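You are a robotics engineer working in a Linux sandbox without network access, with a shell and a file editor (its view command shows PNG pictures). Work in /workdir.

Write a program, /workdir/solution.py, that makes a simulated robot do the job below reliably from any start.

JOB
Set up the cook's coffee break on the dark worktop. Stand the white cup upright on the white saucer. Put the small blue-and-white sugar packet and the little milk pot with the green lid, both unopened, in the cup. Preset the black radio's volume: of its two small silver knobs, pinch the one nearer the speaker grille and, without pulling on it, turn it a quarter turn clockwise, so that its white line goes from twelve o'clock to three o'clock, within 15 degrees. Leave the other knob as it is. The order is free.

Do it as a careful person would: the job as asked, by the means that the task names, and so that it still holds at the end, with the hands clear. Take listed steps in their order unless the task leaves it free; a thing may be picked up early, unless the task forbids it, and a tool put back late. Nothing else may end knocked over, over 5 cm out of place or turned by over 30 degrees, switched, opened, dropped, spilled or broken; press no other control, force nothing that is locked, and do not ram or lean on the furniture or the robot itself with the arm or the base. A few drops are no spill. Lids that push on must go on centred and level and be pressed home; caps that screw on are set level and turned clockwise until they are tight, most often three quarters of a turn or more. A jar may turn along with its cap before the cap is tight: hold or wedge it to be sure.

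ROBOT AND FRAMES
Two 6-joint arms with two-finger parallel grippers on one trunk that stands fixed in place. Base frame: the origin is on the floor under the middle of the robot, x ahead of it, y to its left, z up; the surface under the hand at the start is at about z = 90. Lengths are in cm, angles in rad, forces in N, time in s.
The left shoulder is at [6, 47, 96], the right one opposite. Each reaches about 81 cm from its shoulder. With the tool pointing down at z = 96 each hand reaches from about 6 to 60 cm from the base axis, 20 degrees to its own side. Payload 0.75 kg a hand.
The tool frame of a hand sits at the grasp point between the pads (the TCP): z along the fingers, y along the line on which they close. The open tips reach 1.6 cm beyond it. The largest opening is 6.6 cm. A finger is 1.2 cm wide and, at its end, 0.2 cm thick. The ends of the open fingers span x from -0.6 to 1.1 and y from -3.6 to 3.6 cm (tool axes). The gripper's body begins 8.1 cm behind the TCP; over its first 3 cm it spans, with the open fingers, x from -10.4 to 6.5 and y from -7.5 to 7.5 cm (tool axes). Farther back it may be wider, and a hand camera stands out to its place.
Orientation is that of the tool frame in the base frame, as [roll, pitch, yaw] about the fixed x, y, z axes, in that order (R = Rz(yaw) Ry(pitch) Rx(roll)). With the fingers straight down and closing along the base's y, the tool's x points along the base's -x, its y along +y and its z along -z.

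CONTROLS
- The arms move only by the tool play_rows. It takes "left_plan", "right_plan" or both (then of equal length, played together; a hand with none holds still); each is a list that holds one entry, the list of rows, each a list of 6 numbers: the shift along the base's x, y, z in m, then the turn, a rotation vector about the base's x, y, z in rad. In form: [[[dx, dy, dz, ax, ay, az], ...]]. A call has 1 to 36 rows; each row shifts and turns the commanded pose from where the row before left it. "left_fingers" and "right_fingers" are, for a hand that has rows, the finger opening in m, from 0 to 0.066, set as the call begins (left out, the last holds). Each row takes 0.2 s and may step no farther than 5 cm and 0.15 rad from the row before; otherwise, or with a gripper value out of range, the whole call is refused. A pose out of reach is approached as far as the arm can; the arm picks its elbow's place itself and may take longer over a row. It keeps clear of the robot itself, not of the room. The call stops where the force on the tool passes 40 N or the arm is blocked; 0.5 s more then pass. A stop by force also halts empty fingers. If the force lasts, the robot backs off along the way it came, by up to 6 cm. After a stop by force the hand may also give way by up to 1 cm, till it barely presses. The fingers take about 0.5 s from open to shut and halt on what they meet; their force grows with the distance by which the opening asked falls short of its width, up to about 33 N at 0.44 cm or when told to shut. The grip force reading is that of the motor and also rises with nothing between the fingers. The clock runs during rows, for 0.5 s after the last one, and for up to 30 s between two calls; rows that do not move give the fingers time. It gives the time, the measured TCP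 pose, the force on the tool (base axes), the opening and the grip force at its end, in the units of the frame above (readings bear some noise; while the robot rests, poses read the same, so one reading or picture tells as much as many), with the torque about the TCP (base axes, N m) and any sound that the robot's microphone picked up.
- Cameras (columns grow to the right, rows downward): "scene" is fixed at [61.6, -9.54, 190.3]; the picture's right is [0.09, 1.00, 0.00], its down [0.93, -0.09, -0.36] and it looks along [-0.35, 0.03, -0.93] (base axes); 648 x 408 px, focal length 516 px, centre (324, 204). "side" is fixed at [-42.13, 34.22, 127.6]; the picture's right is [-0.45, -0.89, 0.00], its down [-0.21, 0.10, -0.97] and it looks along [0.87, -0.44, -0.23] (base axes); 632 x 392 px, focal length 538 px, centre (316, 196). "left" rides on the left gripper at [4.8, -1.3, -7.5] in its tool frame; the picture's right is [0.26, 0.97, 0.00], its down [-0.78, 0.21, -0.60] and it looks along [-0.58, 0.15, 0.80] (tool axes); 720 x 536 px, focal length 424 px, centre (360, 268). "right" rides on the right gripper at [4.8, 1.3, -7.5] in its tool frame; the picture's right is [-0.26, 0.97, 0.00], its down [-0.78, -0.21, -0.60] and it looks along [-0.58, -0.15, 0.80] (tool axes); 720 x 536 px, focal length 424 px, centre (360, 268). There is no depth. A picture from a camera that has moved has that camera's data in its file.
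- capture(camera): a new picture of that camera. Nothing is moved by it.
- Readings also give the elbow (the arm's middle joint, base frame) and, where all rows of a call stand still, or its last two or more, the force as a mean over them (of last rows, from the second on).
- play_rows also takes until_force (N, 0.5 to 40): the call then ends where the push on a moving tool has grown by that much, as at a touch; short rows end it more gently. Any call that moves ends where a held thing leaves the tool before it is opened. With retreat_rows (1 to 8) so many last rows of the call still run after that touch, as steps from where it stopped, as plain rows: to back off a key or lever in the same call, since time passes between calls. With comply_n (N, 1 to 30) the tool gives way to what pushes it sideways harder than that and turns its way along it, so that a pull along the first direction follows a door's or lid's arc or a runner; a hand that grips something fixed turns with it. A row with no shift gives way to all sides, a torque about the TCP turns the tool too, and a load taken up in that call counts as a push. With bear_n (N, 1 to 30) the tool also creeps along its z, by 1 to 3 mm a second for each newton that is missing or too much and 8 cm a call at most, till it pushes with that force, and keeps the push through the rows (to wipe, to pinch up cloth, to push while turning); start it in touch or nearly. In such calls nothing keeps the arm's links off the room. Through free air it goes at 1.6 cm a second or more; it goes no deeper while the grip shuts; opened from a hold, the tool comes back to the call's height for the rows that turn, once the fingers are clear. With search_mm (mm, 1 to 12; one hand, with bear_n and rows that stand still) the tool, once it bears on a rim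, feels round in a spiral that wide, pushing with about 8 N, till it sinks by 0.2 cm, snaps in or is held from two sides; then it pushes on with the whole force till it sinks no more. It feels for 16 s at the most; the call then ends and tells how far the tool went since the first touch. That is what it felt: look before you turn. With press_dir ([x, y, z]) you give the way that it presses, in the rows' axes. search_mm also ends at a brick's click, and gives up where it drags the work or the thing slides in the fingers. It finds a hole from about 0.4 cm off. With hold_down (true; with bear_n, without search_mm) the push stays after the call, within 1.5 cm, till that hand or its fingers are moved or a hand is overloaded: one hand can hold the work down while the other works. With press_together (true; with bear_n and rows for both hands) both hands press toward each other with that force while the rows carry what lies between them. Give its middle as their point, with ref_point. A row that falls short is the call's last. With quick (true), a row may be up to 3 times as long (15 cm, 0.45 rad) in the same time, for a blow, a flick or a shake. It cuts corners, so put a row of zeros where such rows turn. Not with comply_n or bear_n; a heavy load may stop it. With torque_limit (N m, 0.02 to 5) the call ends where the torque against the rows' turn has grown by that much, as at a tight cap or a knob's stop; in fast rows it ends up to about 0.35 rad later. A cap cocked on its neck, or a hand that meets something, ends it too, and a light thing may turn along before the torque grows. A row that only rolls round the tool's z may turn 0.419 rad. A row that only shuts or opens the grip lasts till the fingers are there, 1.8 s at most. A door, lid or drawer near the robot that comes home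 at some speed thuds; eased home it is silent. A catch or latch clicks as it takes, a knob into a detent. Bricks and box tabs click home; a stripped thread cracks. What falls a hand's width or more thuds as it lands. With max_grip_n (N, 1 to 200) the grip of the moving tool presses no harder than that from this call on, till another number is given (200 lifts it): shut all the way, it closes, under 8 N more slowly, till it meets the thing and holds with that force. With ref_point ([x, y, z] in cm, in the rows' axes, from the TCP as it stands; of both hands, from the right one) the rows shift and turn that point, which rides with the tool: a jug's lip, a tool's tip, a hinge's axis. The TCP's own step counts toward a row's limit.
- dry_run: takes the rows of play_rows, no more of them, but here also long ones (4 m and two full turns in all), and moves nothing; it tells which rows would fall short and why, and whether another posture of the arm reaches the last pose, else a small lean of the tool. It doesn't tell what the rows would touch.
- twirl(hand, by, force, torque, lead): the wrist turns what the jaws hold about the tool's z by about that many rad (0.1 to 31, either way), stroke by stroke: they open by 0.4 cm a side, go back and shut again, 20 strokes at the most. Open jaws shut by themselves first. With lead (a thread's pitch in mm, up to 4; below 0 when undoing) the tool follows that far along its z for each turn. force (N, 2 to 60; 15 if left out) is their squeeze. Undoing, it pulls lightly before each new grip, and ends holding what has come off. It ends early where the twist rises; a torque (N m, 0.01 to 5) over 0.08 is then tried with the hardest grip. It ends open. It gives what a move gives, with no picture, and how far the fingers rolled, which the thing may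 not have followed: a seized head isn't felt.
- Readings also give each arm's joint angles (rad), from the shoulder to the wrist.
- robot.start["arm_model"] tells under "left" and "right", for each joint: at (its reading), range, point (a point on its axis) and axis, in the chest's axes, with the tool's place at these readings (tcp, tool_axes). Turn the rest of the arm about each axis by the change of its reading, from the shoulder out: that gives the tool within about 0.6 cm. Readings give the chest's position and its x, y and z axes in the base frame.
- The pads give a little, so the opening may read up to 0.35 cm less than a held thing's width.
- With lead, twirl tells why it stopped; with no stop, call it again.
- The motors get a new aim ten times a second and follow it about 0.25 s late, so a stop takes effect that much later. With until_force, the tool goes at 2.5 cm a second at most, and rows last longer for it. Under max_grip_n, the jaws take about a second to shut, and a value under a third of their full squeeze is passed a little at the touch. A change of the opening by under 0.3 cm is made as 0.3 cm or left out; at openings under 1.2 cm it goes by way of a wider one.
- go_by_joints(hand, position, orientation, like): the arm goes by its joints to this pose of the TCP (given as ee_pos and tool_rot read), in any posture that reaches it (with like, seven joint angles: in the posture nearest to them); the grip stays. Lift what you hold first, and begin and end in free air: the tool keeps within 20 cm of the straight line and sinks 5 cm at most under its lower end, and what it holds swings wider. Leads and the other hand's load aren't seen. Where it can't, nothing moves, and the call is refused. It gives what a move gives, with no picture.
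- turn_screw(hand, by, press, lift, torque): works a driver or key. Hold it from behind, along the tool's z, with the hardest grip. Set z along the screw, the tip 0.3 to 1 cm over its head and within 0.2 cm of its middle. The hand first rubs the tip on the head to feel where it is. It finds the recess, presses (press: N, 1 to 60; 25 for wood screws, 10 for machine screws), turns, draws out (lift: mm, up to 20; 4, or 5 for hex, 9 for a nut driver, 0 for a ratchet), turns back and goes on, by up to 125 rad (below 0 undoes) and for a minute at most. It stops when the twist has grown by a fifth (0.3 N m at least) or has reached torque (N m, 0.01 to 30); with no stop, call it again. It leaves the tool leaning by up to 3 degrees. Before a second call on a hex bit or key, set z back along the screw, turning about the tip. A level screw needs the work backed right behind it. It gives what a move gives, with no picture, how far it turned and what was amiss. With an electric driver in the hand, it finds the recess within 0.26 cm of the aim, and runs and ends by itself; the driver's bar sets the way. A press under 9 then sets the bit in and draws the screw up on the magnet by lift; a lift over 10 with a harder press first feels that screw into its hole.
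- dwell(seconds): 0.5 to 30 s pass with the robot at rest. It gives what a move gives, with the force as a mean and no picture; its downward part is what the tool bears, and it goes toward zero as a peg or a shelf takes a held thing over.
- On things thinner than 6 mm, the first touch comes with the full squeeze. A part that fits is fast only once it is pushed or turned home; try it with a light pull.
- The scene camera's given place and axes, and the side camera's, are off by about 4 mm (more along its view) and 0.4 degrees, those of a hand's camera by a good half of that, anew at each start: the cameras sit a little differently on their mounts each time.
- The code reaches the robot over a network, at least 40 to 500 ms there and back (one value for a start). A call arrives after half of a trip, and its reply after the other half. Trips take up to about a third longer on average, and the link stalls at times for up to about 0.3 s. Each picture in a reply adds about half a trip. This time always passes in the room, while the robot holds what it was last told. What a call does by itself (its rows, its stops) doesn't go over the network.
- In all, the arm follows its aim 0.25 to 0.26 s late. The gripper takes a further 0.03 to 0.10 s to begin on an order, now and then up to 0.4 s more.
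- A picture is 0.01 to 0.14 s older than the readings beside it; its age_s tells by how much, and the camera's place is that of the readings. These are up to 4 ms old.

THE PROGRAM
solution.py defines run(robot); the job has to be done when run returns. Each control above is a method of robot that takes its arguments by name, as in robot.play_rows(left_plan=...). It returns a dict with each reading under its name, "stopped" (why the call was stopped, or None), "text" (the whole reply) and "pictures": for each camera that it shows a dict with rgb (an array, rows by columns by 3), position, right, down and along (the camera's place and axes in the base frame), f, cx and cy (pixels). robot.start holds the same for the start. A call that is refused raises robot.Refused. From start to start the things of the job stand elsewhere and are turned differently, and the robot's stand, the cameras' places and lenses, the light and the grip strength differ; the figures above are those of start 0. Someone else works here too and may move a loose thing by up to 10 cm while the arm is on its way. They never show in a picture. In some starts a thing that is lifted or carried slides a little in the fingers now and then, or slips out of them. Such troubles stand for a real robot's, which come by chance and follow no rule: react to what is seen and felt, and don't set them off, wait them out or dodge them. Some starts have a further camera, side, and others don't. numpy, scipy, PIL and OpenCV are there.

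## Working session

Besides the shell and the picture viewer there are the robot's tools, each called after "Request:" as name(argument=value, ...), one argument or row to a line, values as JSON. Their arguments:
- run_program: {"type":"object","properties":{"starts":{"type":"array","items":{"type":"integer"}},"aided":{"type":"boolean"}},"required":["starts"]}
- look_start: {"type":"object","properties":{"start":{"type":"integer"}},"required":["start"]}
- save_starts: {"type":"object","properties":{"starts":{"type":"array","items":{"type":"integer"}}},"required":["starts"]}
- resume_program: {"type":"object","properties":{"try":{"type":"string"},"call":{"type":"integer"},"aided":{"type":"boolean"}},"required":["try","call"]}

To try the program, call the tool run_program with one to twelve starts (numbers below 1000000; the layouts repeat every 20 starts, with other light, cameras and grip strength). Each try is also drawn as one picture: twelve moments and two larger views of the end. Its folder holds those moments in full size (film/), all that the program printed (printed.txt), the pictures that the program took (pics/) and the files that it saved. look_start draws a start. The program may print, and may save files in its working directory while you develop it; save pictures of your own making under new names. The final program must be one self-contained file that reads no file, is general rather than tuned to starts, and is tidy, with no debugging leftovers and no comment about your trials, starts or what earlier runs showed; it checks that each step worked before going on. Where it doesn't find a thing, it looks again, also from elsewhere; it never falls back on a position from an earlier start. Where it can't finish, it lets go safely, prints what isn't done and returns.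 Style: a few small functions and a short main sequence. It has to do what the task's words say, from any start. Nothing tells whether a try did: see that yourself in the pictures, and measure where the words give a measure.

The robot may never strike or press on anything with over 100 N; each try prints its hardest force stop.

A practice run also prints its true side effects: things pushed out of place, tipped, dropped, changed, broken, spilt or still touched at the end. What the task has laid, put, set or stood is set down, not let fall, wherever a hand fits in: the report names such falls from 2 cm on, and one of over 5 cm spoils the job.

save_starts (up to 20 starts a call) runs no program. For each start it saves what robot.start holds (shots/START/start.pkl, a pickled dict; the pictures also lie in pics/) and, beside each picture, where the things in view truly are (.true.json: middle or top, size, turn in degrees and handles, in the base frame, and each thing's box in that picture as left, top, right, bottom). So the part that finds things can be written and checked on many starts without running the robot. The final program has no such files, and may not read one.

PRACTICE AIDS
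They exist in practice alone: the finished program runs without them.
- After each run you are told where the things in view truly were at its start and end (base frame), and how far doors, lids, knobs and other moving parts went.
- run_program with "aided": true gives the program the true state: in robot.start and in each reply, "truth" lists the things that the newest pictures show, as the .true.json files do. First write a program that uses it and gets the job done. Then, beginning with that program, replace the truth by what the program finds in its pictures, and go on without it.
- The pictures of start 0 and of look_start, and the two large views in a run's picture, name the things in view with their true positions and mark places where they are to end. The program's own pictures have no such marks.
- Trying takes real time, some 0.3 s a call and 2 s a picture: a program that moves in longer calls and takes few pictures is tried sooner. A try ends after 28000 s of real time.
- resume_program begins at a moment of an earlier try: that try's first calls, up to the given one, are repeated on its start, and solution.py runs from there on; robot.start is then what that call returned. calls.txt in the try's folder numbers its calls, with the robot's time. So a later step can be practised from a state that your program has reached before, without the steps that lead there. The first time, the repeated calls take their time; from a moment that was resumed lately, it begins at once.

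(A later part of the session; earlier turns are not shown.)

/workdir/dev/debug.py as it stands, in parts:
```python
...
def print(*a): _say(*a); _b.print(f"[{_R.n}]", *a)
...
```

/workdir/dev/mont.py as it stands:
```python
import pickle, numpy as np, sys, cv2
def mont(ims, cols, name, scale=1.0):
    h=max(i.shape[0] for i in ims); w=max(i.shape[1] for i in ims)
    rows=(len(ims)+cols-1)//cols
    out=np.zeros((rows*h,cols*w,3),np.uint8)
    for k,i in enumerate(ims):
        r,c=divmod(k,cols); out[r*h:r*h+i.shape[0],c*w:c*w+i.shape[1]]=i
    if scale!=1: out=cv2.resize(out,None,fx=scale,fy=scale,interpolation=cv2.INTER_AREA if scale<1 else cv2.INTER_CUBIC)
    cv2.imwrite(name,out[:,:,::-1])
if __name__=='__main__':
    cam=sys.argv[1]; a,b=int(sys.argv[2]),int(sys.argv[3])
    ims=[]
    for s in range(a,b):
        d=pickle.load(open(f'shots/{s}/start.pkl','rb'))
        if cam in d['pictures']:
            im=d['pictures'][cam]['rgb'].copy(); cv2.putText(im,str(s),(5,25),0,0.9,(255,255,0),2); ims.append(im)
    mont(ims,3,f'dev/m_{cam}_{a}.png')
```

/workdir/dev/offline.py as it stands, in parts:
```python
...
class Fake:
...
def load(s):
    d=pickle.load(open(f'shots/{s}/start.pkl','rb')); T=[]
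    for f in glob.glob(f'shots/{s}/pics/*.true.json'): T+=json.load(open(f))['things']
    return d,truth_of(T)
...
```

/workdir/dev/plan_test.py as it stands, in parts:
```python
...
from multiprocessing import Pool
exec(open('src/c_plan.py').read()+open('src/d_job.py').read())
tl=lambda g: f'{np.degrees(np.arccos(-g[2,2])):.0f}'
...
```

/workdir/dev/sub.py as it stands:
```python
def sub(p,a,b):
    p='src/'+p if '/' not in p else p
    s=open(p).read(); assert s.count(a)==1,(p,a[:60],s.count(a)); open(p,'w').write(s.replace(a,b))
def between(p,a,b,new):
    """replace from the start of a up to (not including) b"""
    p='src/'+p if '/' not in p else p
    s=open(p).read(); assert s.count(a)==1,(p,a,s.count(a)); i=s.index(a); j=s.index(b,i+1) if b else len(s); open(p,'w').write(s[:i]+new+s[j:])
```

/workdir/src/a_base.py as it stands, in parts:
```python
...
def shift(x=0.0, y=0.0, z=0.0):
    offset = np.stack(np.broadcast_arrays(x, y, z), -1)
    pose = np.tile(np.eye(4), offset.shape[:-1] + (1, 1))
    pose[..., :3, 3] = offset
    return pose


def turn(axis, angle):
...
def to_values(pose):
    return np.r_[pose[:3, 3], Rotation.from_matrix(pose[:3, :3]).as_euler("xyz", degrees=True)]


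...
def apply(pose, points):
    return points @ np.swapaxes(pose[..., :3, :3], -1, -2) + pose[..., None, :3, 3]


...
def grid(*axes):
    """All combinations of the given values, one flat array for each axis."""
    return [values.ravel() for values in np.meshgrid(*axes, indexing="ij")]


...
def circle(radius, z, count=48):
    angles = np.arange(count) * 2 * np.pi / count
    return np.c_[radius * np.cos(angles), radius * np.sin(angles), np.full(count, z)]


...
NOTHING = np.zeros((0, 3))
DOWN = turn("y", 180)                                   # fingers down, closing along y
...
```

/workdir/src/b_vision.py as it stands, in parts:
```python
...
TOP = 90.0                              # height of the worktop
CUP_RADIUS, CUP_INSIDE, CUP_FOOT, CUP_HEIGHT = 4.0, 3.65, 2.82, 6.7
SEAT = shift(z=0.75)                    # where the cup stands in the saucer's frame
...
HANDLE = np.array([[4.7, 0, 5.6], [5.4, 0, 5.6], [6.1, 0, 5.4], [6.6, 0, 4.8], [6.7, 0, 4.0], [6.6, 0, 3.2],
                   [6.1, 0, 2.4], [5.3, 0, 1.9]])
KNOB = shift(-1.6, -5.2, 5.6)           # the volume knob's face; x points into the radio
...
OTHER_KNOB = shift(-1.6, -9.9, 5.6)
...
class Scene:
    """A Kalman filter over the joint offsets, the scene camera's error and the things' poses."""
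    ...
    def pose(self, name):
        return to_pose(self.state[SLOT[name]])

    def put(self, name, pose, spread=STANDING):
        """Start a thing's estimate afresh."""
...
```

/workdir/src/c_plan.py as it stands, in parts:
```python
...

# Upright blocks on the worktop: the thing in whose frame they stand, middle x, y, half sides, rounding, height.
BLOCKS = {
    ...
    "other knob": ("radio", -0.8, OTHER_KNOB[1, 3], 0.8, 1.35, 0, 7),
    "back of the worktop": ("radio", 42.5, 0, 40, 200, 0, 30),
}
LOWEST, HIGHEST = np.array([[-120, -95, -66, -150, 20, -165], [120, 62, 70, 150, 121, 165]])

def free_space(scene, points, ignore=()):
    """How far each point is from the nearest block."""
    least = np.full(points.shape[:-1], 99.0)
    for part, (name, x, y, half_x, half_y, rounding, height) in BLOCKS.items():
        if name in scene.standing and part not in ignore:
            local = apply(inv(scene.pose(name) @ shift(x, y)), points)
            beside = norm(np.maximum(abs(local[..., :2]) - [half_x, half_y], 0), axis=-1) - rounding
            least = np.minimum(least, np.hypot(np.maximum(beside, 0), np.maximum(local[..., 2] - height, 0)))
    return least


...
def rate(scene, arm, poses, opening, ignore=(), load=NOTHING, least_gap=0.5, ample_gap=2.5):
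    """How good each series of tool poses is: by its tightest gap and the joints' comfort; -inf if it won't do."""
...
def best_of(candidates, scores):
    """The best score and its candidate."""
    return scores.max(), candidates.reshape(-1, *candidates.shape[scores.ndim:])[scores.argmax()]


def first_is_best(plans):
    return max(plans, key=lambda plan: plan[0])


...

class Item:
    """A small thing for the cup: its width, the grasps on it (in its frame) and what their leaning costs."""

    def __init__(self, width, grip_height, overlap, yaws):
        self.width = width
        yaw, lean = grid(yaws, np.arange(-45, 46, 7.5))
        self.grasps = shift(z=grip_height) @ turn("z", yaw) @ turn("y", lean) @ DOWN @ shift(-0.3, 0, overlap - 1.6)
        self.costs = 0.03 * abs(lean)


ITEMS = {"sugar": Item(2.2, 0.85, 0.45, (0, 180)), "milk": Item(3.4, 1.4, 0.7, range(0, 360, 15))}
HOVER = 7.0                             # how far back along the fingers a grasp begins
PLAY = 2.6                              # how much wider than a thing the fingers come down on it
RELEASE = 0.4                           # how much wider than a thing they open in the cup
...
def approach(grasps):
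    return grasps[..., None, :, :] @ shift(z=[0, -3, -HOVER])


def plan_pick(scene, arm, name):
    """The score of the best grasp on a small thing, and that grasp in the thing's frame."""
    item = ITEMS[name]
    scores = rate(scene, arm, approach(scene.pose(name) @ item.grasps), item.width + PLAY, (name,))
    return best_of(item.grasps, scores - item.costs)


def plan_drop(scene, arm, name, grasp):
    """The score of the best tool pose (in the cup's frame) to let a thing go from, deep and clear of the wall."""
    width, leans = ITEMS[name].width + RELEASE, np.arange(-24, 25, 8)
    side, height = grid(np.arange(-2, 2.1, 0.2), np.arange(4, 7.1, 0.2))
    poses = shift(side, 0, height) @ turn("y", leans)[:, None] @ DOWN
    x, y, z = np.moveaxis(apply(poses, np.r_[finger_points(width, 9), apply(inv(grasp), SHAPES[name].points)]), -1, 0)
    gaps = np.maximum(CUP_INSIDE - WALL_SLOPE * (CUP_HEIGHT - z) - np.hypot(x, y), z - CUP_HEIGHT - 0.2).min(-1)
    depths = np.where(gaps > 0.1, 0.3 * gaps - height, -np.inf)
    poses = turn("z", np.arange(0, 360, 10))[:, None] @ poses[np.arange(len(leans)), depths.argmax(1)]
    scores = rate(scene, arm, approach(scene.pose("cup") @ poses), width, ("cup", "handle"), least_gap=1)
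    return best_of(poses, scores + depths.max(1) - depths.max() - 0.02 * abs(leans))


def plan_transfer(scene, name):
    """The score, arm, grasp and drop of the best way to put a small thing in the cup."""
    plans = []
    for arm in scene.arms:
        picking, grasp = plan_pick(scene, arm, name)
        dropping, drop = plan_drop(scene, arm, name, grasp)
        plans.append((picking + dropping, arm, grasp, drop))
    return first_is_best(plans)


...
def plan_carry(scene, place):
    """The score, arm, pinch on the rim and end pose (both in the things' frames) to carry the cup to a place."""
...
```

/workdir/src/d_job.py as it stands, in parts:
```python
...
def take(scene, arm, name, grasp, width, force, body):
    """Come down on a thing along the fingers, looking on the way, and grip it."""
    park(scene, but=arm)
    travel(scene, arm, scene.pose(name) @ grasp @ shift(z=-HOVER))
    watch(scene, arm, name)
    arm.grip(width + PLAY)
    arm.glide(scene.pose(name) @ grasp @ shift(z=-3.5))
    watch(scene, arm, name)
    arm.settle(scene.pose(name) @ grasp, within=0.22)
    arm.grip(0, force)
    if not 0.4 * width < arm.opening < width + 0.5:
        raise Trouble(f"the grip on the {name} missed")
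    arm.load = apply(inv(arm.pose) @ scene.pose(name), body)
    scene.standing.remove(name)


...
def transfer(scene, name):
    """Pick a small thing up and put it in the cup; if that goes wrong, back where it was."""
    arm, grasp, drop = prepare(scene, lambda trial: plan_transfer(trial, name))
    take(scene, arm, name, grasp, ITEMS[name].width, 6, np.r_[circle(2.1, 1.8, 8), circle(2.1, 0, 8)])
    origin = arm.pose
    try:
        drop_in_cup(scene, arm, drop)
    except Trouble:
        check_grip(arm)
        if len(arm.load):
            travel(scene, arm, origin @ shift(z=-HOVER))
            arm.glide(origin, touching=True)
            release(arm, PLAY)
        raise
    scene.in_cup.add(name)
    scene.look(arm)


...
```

View /workdir/dev/a.png

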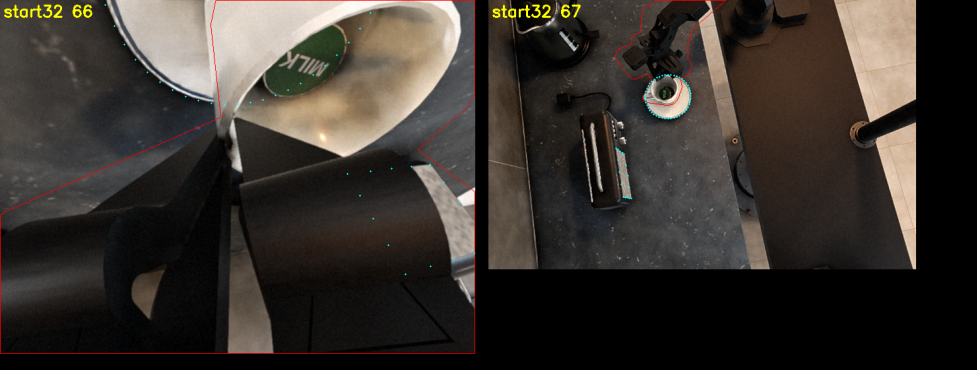

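```bash
cd /workdir; cat > dev/mc.py <<'E'
"""Monte-Carlo: move one thing by 5-10 cm and see whether plans exist."""
import sys; sys.path.insert(0,'dev')
from offline import *
from multiprocessing import Pool
exec(open('src/c_plan.py').read()+open('src/d_job.py').read())
name=sys.argv[1]; N=int(sys.argv[2]); R={'sugar':2.0,'milk':1.8,'cup':4,'saucer':7.1}[name]
def job(s):
    d,T=load(s); sc=Scene(Fake(d)); rng=np.random.default_rng(s); out=[]
    while len(out)<N:
        for n,p in T.items(): sc.put(n,shift(*p[:3])@turn('z',p[3]))
        if name in('milk','saucer'): sc.standing.remove('sugar')
        if name=='saucer': sc.standing.remove('milk')
        a=rng.uniform(0,6.283); p=sc.pose(name); p[:2,3]+=rng.uniform(5,10)*np.array([np.cos(a),np.sin(a)])
        pts=apply(p,np.r_[circle(R,0.5),[[0,0,.5]],HANDLE if name=='cup' else NOTHING])
        if free_space(sc,pts,(name,'handle' if name=='cup' else '','back of the worktop')).min()<0.3 or p[0,3]-R<T['radio'][0]-29.4: continue
        sc.put(name,p); rel=(inv(sc.pose('radio'))@p)
        if name in('sugar','milk'): score=max(plan_pick(sc,arm,name)[0] for arm in sc.arms)
        elif name=='cup':
            near=shift(p[0,3]-3,p[1,3],TOP); score=plan_carry(sc,near)[0]
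        else:
            sc.put('cup',shift(35,-2,TOP)@turn('z',T['cup'][3])); score=plan_carry(sc,p@SEAT)[0]
        out.append((s,score,*to_values(rel)[[0,1,5]],*p[:2,3],free_space(sc,p[None,:3,3],(name,'handle' if name=='cup' else ''))[0]))
    return out
with Pool(2) as P: O=np.array(sum(P.map(job,range(20),1),[]))
bad=O[~np.isfinite(O[:,1])]; print(name,'infeasible',len(bad),'of',len(O),'score<0:',(O[:,1]<0).sum())
for b in bad[:int(sys.argv[3])]: print('  ',b[[0,2,3,4,5,6,7]].round(1))
E
export OMP_NUM_THREADS=1; python dev/mc.py sugar 30 0; python dev/mc.py milk 30 0
python - <<'E'
import sys; sys.path.insert(0,'dev')
from sub import *
P,J='c_plan.py','d_job.py'
between(P,'# Upright blocks','LOWEST, HIGHEST','''# Upright blocks: the thing in whose frame they stand, middle x, y, half sides, rounding, bottom and top.
BLOCKS = {
    "saucer": ("saucer", 0, 0, 0, 0, 7.1, 0, 1.8),
    "cup": ("cup", 0, 0, 0, 0, CUP_RADIUS, 0, CUP_HEIGHT),
    "handle": ("cup", 5.4, 0, 1.1, 0, 0.6, 1.4, 6.1),
    "milk": ("milk", 0, 0, 0, 0, 1.8, 0, 1.7),
    "sugar": ("sugar", 0, 0, 1.7, 1.1, 0, 0, 1.2),
    "radio": ("radio", 4.3, 0, 4.3, 13, 0, 0, 16.4),
    "radio's handle": ("radio", 4.3, 0, 1.5, 12, 0, 0, 19.4),
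    "knob": ("radio", -0.8, KNOB[1, 3], 0.8, 1.35, 0, 4.2, 7),
    "other knob": ("radio", -0.8, OTHER_KNOB[1, 3], 0.8, 1.35, 0, 4.2, 7),
    "things to its right": ("radio", 42.5, -110, 40, 100, 0, 0, 30),
    "wall": ("radio", 52, 0, 40, 200, 0, 0, 60),
}
''')
sub(P,'rounding, height) in','rounding, bottom, top) in')
sub(P,'''            least = np.minimum(least, np.hypot(np.maximum(beside, 0), np.maximum(local[..., 2] - height, 0)))
''','''            beyond = np.maximum(local[..., 2] - top, bottom - local[..., 2])
            least = np.minimum(least, np.hypot(np.maximum(beside, 0), np.maximum(beyond, 0)))
''')
between(P,'class Item:','HOVER = 7.0','''class Grasps:
    """The ways to pinch a small thing across one of its widths: tool poses in its frame, and their costs."""

    def __init__(self, width, height, overlap, yaws, skews=(0,), cost=0):
        yaw, skew, lean = grid(yaws, skews, np.arange(-49, 50, 7))
        self.poses = shift(z=height) @ turn("z", yaw + skew) @ turn("y", lean) @ DOWN @ shift(-0.3, 0, overlap - 1.6)
        self.width, self.costs = width, cost + 0.03 * abs(lean) + 0.05 * abs(skew)


GRASPS = {"sugar": [Grasps(2.2, 0.85, 0.45, (0, 180), (-22, -11, 0, 11, 22)),
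                    Grasps(3.4, 0.85, 0.45, (90, 270), (-11, 0, 11), cost=1)],
          "milk": [Grasps(3.4, 1.4, 0.7, range(0, 360, 10))]}
''')
sub(P,'PLAY = 2.6 ','PLAY = 2.0 ')
between(P,'def plan_pick(','    side, height =','''def plan_pick(scene, arm, name):
    """The score of the best grasp on a small thing, that grasp in the thing's frame, and its width."""
    plans = []
    for grasps in GRASPS[name]:
        poses = approach(scene.pose(name) @ grasps.poses)
        scores = rate(scene, arm, poses, grasps.width + PLAY, (name,), least_gap=0.3) - grasps.costs
        plans.append((*best_of(grasps.poses, scores), grasps.width))
    return first_is_best(plans)


def plan_drop(scene, arm, name, grasp, width):
    """The score of the best tool pose (in the cup's frame) to let a thing go from, deep and clear of the wall."""
    leans = np.arange(-24, 25, 8)
''')
sub(P,'''        picking, grasp = plan_pick(scene, arm, name)
        dropping, drop = plan_drop(scene, arm, name, grasp)
        plans.append((picking + dropping, arm, grasp, drop))
''','''        picking, grasp, width = plan_pick(scene, arm, name)
        dropping, drop = plan_drop(scene, arm, name, grasp, width + RELEASE)
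        plans.append((picking + dropping, arm, grasp, width, drop))
''')
sub(P,'The score, arm, grasp and drop of','The score, arm, grasp, its width and the drop of')
sub(J,'arm, grasp, drop = prepare','arm, grasp, width, drop = prepare')
sub(J,'ITEMS[name].width, 6','width, 6')
sub(J,'width + 0.5:','width + 0.8:')
E
python dev/mc.py sugar 30 12; python dev/mc.py milk 30 12; grep -n "watch: right.*sug" runs/013_start28/detail.txt | head -3 | cut -c1-150
```

```text
sugar infeasible 91 of 600 score<0: 127
milk infeasible 31 of 600 score<0: 69
sugar infeasible 13 of 600 score<0: 60
   [ 4.  -5.6 -4.8 83.  54.3 15.2  2.7]
   [  5.   -3.    3.1 -66.   51.9  -1.9   3. ]
   [  5.   -4.3   3.7 -66.   50.6  -1.3   2.6]
   [  8.   -3.1   2.5 179.   51.8  -7.5   3.1]
   [  8.   -9.2   5.8 179.   45.7  -4.2   2.7]
   [  8.   -3.3   1.8 179.   51.6  -8.2   3.3]
   [  8.   -8.5   6.  179.   46.4  -4.    3.3]
   [  8.   -9.2   5.1 179.   45.7  -4.9   3. ]
   [ 9.  -3.8  2.2 23.  56.1 -7.8  3.4]
   [  11.    -9.2    1.1 -138.    45.7   -3.9    3.4]
   [  11.    -8.6    3.4 -138.    46.3   -1.6    3.1]
   [  11.    -8.6    2.5 -138.    46.3   -2.5    3.4]
milk infeasible 19 of 600 score<0: 60
   [  0.   -6.2   6.2 127.   48.7  21.2   2.1]
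   [  0.   -4.4   7.4 127.   50.5  22.4   1.7]
   [  4.   -2.3   9.2 102.   57.6  29.2   2.3]
   [  7.  -13.2   8.4 153.   41.7   3.4   2.3]
   [11.  -9.9  2.5 32.  45.  -2.5  2.1]
   [11.  -9.6  3.3 32.  45.3 -1.7  2.2]
   [11.  -4.   6.  32.  50.9  1.   4. ]
   [11.  -9.   3.1 32.  45.9 -1.9  2.9]
   [11.  -7.2  3.1 32.  47.7 -1.9  4.6]
   [11.  -7.1  5.3 32.  47.8  0.3  4.4]
   [11.  -3.5  3.4 32.  51.4 -1.6  3.5]
   [11.  -5.3  6.9 32.  49.6  1.9  5.3]
8:[19 50s] look watch: right mil[ 40.6 -14.6  -9.8] sug[ 46.  -12.2  -1.5]
11:[22 54s] look watch: right mil[ 40.6 -14.6  -9.9] sugar:GONE
23:[43 115s] look watch: right mil[ 40.7 -14.7 -10. ] sug[ 47.8 -22.   -5.2]
```

```bash
cd /workdir; export OMP_NUM_THREADS=1; sed -i "s/,'back of the worktop'//" dev/mc.py; python dev/mc.py cup 10 14; python dev/mc.py saucer 10 14
```

```text
cup infeasible 10 of 200 score<0: 10
   [  0.   -7.   10.9 -11.   47.9  25.9   7. ]
   [  0.  -17.1   5.  -11.   37.8  20.    5.3]
   [  3.   -7.    0.7 147.   47.9  15.7   5.6]
   [   5.    -5.     0.6 -158.    49.9   -4.4    5. ]
   [  6.  -15.3   0.3 154.   44.6  20.3   4.9]
   [  7.  -17.2   2.5  91.   37.7  -2.5   4.7]
   [13.  -7.1  5.6 -6.  47.8 20.6  7.1]
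   [ 14.  -15.5  -0.7  -3.   39.4   4.3   4.7]
   [ 14.  -16.3   2.6  -3.   38.6   7.6   4.9]
   [ 15.  -16.5   2.3 131.   38.4  -2.7   4.7]
saucer infeasible 0 of 200 score<0: 0
```

```bash
cd /workdir; ls; ls dev; wc -l src/*.py; cat dev/build.sh
```

```text
dev
pics
runs
shots
solution.py
src
start0
a.png
b.png
build.sh
cal.pkl
calib.py
calls.py
chk.py
cupgrip.py
debug.py
draw.py
errs.py
eval_far.py
exp_base.py
far.pkl
far_feat.py
far_fit.py
far_stats.py
feat.pkl
fing.py
fric.py
handle.py
held.py
kin.py
lag.py
m_scene_0.png
m_scene_9.png
m_side_0.png
mc.py
mont.py
off2.py
off3.py
off4.py
offline.py
pics.py
plan_knob.py
plan_test.py
replay.py
show.py
snap.py
solution_v1_debug.py
sub.py
summ.py
  247 src/a_base.py
  357 src/b_vision.py
  222 src/c_plan.py
  292 src/d_job.py
 1118 total
#!/bin/bash
cd /workdir; cat src/[a-z]_*.py > solution.py
[ "$1" = debug ] && cat dev/debug.py >> solution.py
python -c "import ast;ast.parse(open('solution.py').read())" && wc -l solution.py
```

```bash
cd /workdir; cat src/a_base.py
```

```text
"""Set up the coffee break: sugar and milk into the cup, cup onto the saucer, volume knob to three o'clock.

Lengths are in cm and angles in degrees. A pose is a 4x4 matrix in the base frame; most helpers
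also take stacks of poses. Every picture refines both where the things stand and how far the
arms' joints are from their readings, and all moves are planned in that corrected frame.
"""
import copy

import cv2
import numpy as np
from numpy.linalg import inv, norm
from scipy.spatial.transform import Rotation


class Trouble(Exception):
    """A step did not work as planned."""


class Overload(Trouble):
    """The force reading has stopped a move."""


# ---------------------------------------------------------------- geometry

def shift(x=0.0, y=0.0, z=0.0):
    offset = np.stack(np.broadcast_arrays(x, y, z), -1)
    pose = np.tile(np.eye(4), offset.shape[:-1] + (1, 1))
    pose[..., :3, 3] = offset
    return pose


def turn(axis, angle):
    i, j = {"x": (1, 2), "y": (2, 0), "z": (0, 1)}[axis]
    pose = np.tile(np.eye(4), np.shape(angle) + (1, 1))
    pose[..., i, i] = pose[..., j, j] = np.cos(np.radians(angle))
    pose[..., j, i] = np.sin(np.radians(angle))
    pose[..., i, j] = -pose[..., j, i]
    return pose


def to_pose(values):
    """The pose for x, y, z, roll, pitch, yaw."""
    x, y, z, roll, pitch, yaw = np.moveaxis(values, -1, 0)
    return shift(x, y, z) @ turn("z", yaw) @ turn("y", pitch) @ turn("x", roll)


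def to_values(pose):
    return np.r_[pose[:3, 3], Rotation.from_matrix(pose[:3, :3]).as_euler("xyz", degrees=True)]


def stated_pose(picture):
    return np.r_[np.c_[picture["right"], picture["down"], picture["along"], picture["position"]], [[0, 0, 0, 1]]]


def apply(pose, points):
    return points @ np.swapaxes(pose[..., :3, :3], -1, -2) + pose[..., None, :3, 3]


def between(start, end):
    """The shift (cm) and the rotation vector (rad) that lead from one pose to another."""
    rotation = end[..., :3, :3] @ np.swapaxes(start[..., :3, :3], -1, -2)
    return end[..., :3, 3] - start[..., :3, 3], Rotation.from_matrix(rotation).as_rotvec()


def moved(pose, way, rotation):
    """The pose after such a shift and turn."""
    result = shift(*(pose[:3, 3] + way).T)
    result[..., :3, :3] = Rotation.from_rotvec(rotation).as_matrix() @ pose[:3, :3]
    return result


def angle_of(y, x):
    return np.degrees(np.arctan2(y, x))


def wrap(angle):
    return (angle + 180) % 360 - 180


def grid(*axes):
    """All combinations of the given values, one flat array for each axis."""
    return [values.ravel() for values in np.meshgrid(*axes, indexing="ij")]


def lattice(xs, ys, zs):
    return np.stack(grid(xs, ys, zs), -1).astype(float)


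def circle(radius, z, count=48):
    angles = np.arange(count) * 2 * np.pi / count
    return np.c_[radius * np.cos(angles), radius * np.sin(angles), np.full(count, z)]


def eased(steps):
    """Fractions of a way, up to 1, that start and end slowly; no step is over 1 / steps."""
    count = int(np.ceil(1.5 * steps)) + 1
    t = np.arange(1, count + 1) / count
    return t * t * (3 - 2 * t)


# ---------------------------------------------------------------- arms

WIDE_OPEN = 6.6
NOTHING = np.zeros((0, 3))
DOWN = turn("y", 180)                                   # fingers down, closing along y
JOINT_PLAY = np.array([0.15, 0.95, 0.3, 0.15, 0.2, 0.15])  # how far friction lets each joint trail
JOINT_SAG = np.array([0.031, 0.017])                    # shoulder and elbow, per cm of lever
STRETCHED = -45                                         # elbow angle from which friction reads as a large force

# Sections of a finger, from its tip back: tool z, span in x, inner and outer face beyond the gap.
FINGER = [(1.6, -0.19, 0.78, 0.0, 0.23), (-1.4, -1.26, 1.33, 0.29, 1.73),
          (-4.6, -2.6, 2.9, 0.5, 2.6), (-6.5, -2.9, 3.1, 0.5, 2.7)]
HAND = [lattice([-3.5, 0, 3.5], np.linspace(-7.5, 7.5, 7), [-7.5, -10.3]),          # the fingers' rail
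        lattice([3.5, 6.5], [-2.6, 0, 2.6], [-7, -9.5]),                            # the camera
        np.r_[lattice([-3.5, -7, -10.5], [-2.5, 0, 2.5], [-8]), lattice([-7, -12], [-2.5, 0, 2.5], [-11, -13])],
        lattice([-4, 0, 4], [-4, 0, 4], [-14, -18, -22])]                           # the wrist
FOREARM = lattice([-28, -15, -10, -5, 0], [-3.5, 3.5], [-3.5, 3.5])


def finger_corners(side, opening, sections=FINGER):
    return np.array([[x, side * (opening / 2 + y), z] for z, x0, x1, inner, outer in sections
                     for x in (x0, x1) for y in (inner, outer)])


class Arm:
    """One arm: its kinematics, and moves that allow for the offsets, sag and play of its joints."""

    def __init__(self, robot, name):
        self.robot, self.name = robot, name
        model = robot.start["arm_model"][name]
        chain = np.array([model["point"][i] for i in (1, 3, 5)] + [model["tcp"]])
        self.shoulder = chain[0] + robot.start["chest position"]
        self.upper, self.fore, self.hand = norm(np.diff(chain, axis=0), axis=1)
        self.offset = np.zeros(6)       # true joint angles less their readings
        self.load = NOTHING             # points round what the hand holds, in the tool frame
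        self.take_readings(robot.start)
        self.stated_mount = inv(self.forward(self.read)) @ stated_pose(robot.start["pictures"][name])
        self.mount = self.stated_mount  # the hand camera's true pose in the tool frame
        self.aim = self.forward(self.read - self.sag(self.read))    # the pose that the motors are told
        self.heading = np.zeros(6)      # the way that each joint last moved

    def take_readings(self, reply):
        values = np.r_[reply[self.name + "_ee_pos"], np.degrees(reply[self.name + "_tool_rot"])]
        self.read = self.inverse(to_pose(values), clip=True)
        self.opening = reply[self.name + "_grip_width"]

    @property
    def joints(self):
        return self.read + self.offset

    @property
    def pose(self):
        return self.forward(self.joints)

    def links(self, joints):
        """The poses of the elbow, the wrist and the tool."""
        q = np.moveaxis(joints, -1, 0)
        elbow = shift(*self.shoulder) @ turn("z", q[0]) @ turn("y", q[1]) @ shift(z=self.upper)
        wrist = elbow @ turn("y", q[2]) @ shift(x=self.fore)
        flange = wrist @ turn("x", q[3]) @ turn("y", q[4]) @ turn("x", q[5])
        return elbow, wrist, flange @ shift(x=self.hand) @ turn("y", 90)

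    def forward(self, joints):
        return self.links(joints)[2]

    def inverse(self, pose, clip=False):
        """Joint angles for a tool pose; out of reach they are nan, or those of the stretched arm."""
        x, y, z = np.moveaxis(pose[..., :3, 3] - self.hand * pose[..., :3, 2] - self.shoulder, -1, 0)
        span, a, b = np.sqrt(x * x + y * y + z * z), self.upper, self.fore
        span = np.where(span < a + b, span, a + b if clip else np.nan)
        arccos = lambda value: np.degrees(np.arccos(np.clip(value, -1, 1)))
        waist = angle_of(y, x)
        shoulder = angle_of(np.hypot(x, y), z) - arccos((a * a + span ** 2 - b * b) / (2 * a * span))
        elbow = 90 - arccos((a * a + b * b - span ** 2) / (2 * a * b))
        m = turn("y", -shoulder - elbow) @ turn("z", -waist) @ pose @ turn("y", -90)
        return np.stack([waist, shoulder, elbow, angle_of(m[..., 1, 0], -m[..., 2, 0]),
                         arccos(m[..., 0, 0]), angle_of(m[..., 0, 1], m[..., 0, 2])], -1)

    def sag(self, joints):
        elbow, _, tool = self.links(joints)
        sag = np.zeros(np.shape(joints))
        sag[..., 1] = JOINT_SAG[0] * norm(tool[..., :2, 3] - self.shoulder[:2], axis=-1)
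        sag[..., 2] = JOINT_SAG[1] * norm(tool[..., :2, 3] - elbow[..., :2, 3], axis=-1)
        return sag

    def play(self, rows, **options):
        """Play rows; raises Trouble where the robot ends the call early."""
        reply = self.robot.play_rows(**{self.name + "_plan": [np.asarray(rows).tolist()]}, **options)
        self.take_readings(reply)
        if reply["stopped"] or "out of reach" in reply["text"]:
            self.aim = self.forward(self.read - self.sag(self.read))
            why = reply["stopped"] or "out of reach"
            raise (Overload if "force" in why else Trouble)(f"the {self.name} arm did not finish a move ({why})")

    def follow(self, path, touching=False, tries=5):
        """Go through true joint angles, leading each joint by what it will trail; in free air, learn from the miss."""
        if np.isnan(path).any():
            raise Trouble(f"the way is out of the {self.name} arm's reach")
        wanted = path - self.offset
        leads = []
        for step in np.diff(wanted, axis=0, prepend=[self.read]):
            self.heading = np.clip(self.heading + step / 0.04, -1, 1)
            leads.append(JOINT_PLAY * self.heading)
        aims = self.forward(wanted + leads - self.sag(wanted))
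        shifts, turns = between(np.concatenate([[self.aim], aims[:-1]]), aims)
        parts = 1 + np.maximum(norm(shifts, axis=1) / 4.5, norm(turns, axis=1) / 0.14).astype(int)
        rows = np.r_[np.repeat(np.c_[shifts / 100, turns] / parts[:, None], parts, axis=0), np.zeros((3, 6))]
        self.aim = aims[-1]
        try:
            for part in np.array_split(rows, -(-len(rows) // 36)):
                self.play(part)
        except Overload:
            if self.read[2] > STRETCHED or not tries:
                raise
            return self.follow(path[norm(path - self.joints, axis=1).argmin():], touching, tries - 1)
        if not touching:
            way, rotation = between(self.forward(wanted[-1]), self.forward(self.read))
            self.aim = moved(self.aim, 0.7 * np.clip(way, -1, 1), 0.7 * np.clip(rotation, -0.03, 0.03))

    def glide(self, goal, step=1.0, touching=False):
        """Move the tool in a straight line."""
        start = self.pose
        way, rotation = between(start, goal)
        t = eased(max(norm(way) / step, norm(rotation) / 0.08))[:, None]
        self.follow(self.inverse(moved(start, t * way, t * rotation)), touching)

    def miss(self, goal):
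        return norm(self.pose[:3, 3] - goal[:3, 3])

    def settle(self, goal, within=0.15):
        """Glide to a pose in free air and take out what is left of the error."""
        for _ in range(3):
            self.glide(goal)
            if self.miss(goal) < within:
                return

    def lower(self, goal):
        """Go down toward a pose in small steps, till what the hand holds has landed; it may have slid lower."""
        self.glide(shift(z=2.3) @ goal)
        for step in shift(z=np.arange(1.8, -1.3, -0.5)) @ goal:
            before = self.pose[2, 3]
            self.glide(step, touching=True)
            if self.pose[2, 3] > max(before - 0.2, step[2, 3] + 0.4):
                return

    def grip(self, opening, force=200):
        self.play(np.zeros((3, 6)), max_grip_n=force, **{self.name + "_fingers": min(opening, WIDE_OPEN) / 100})
```

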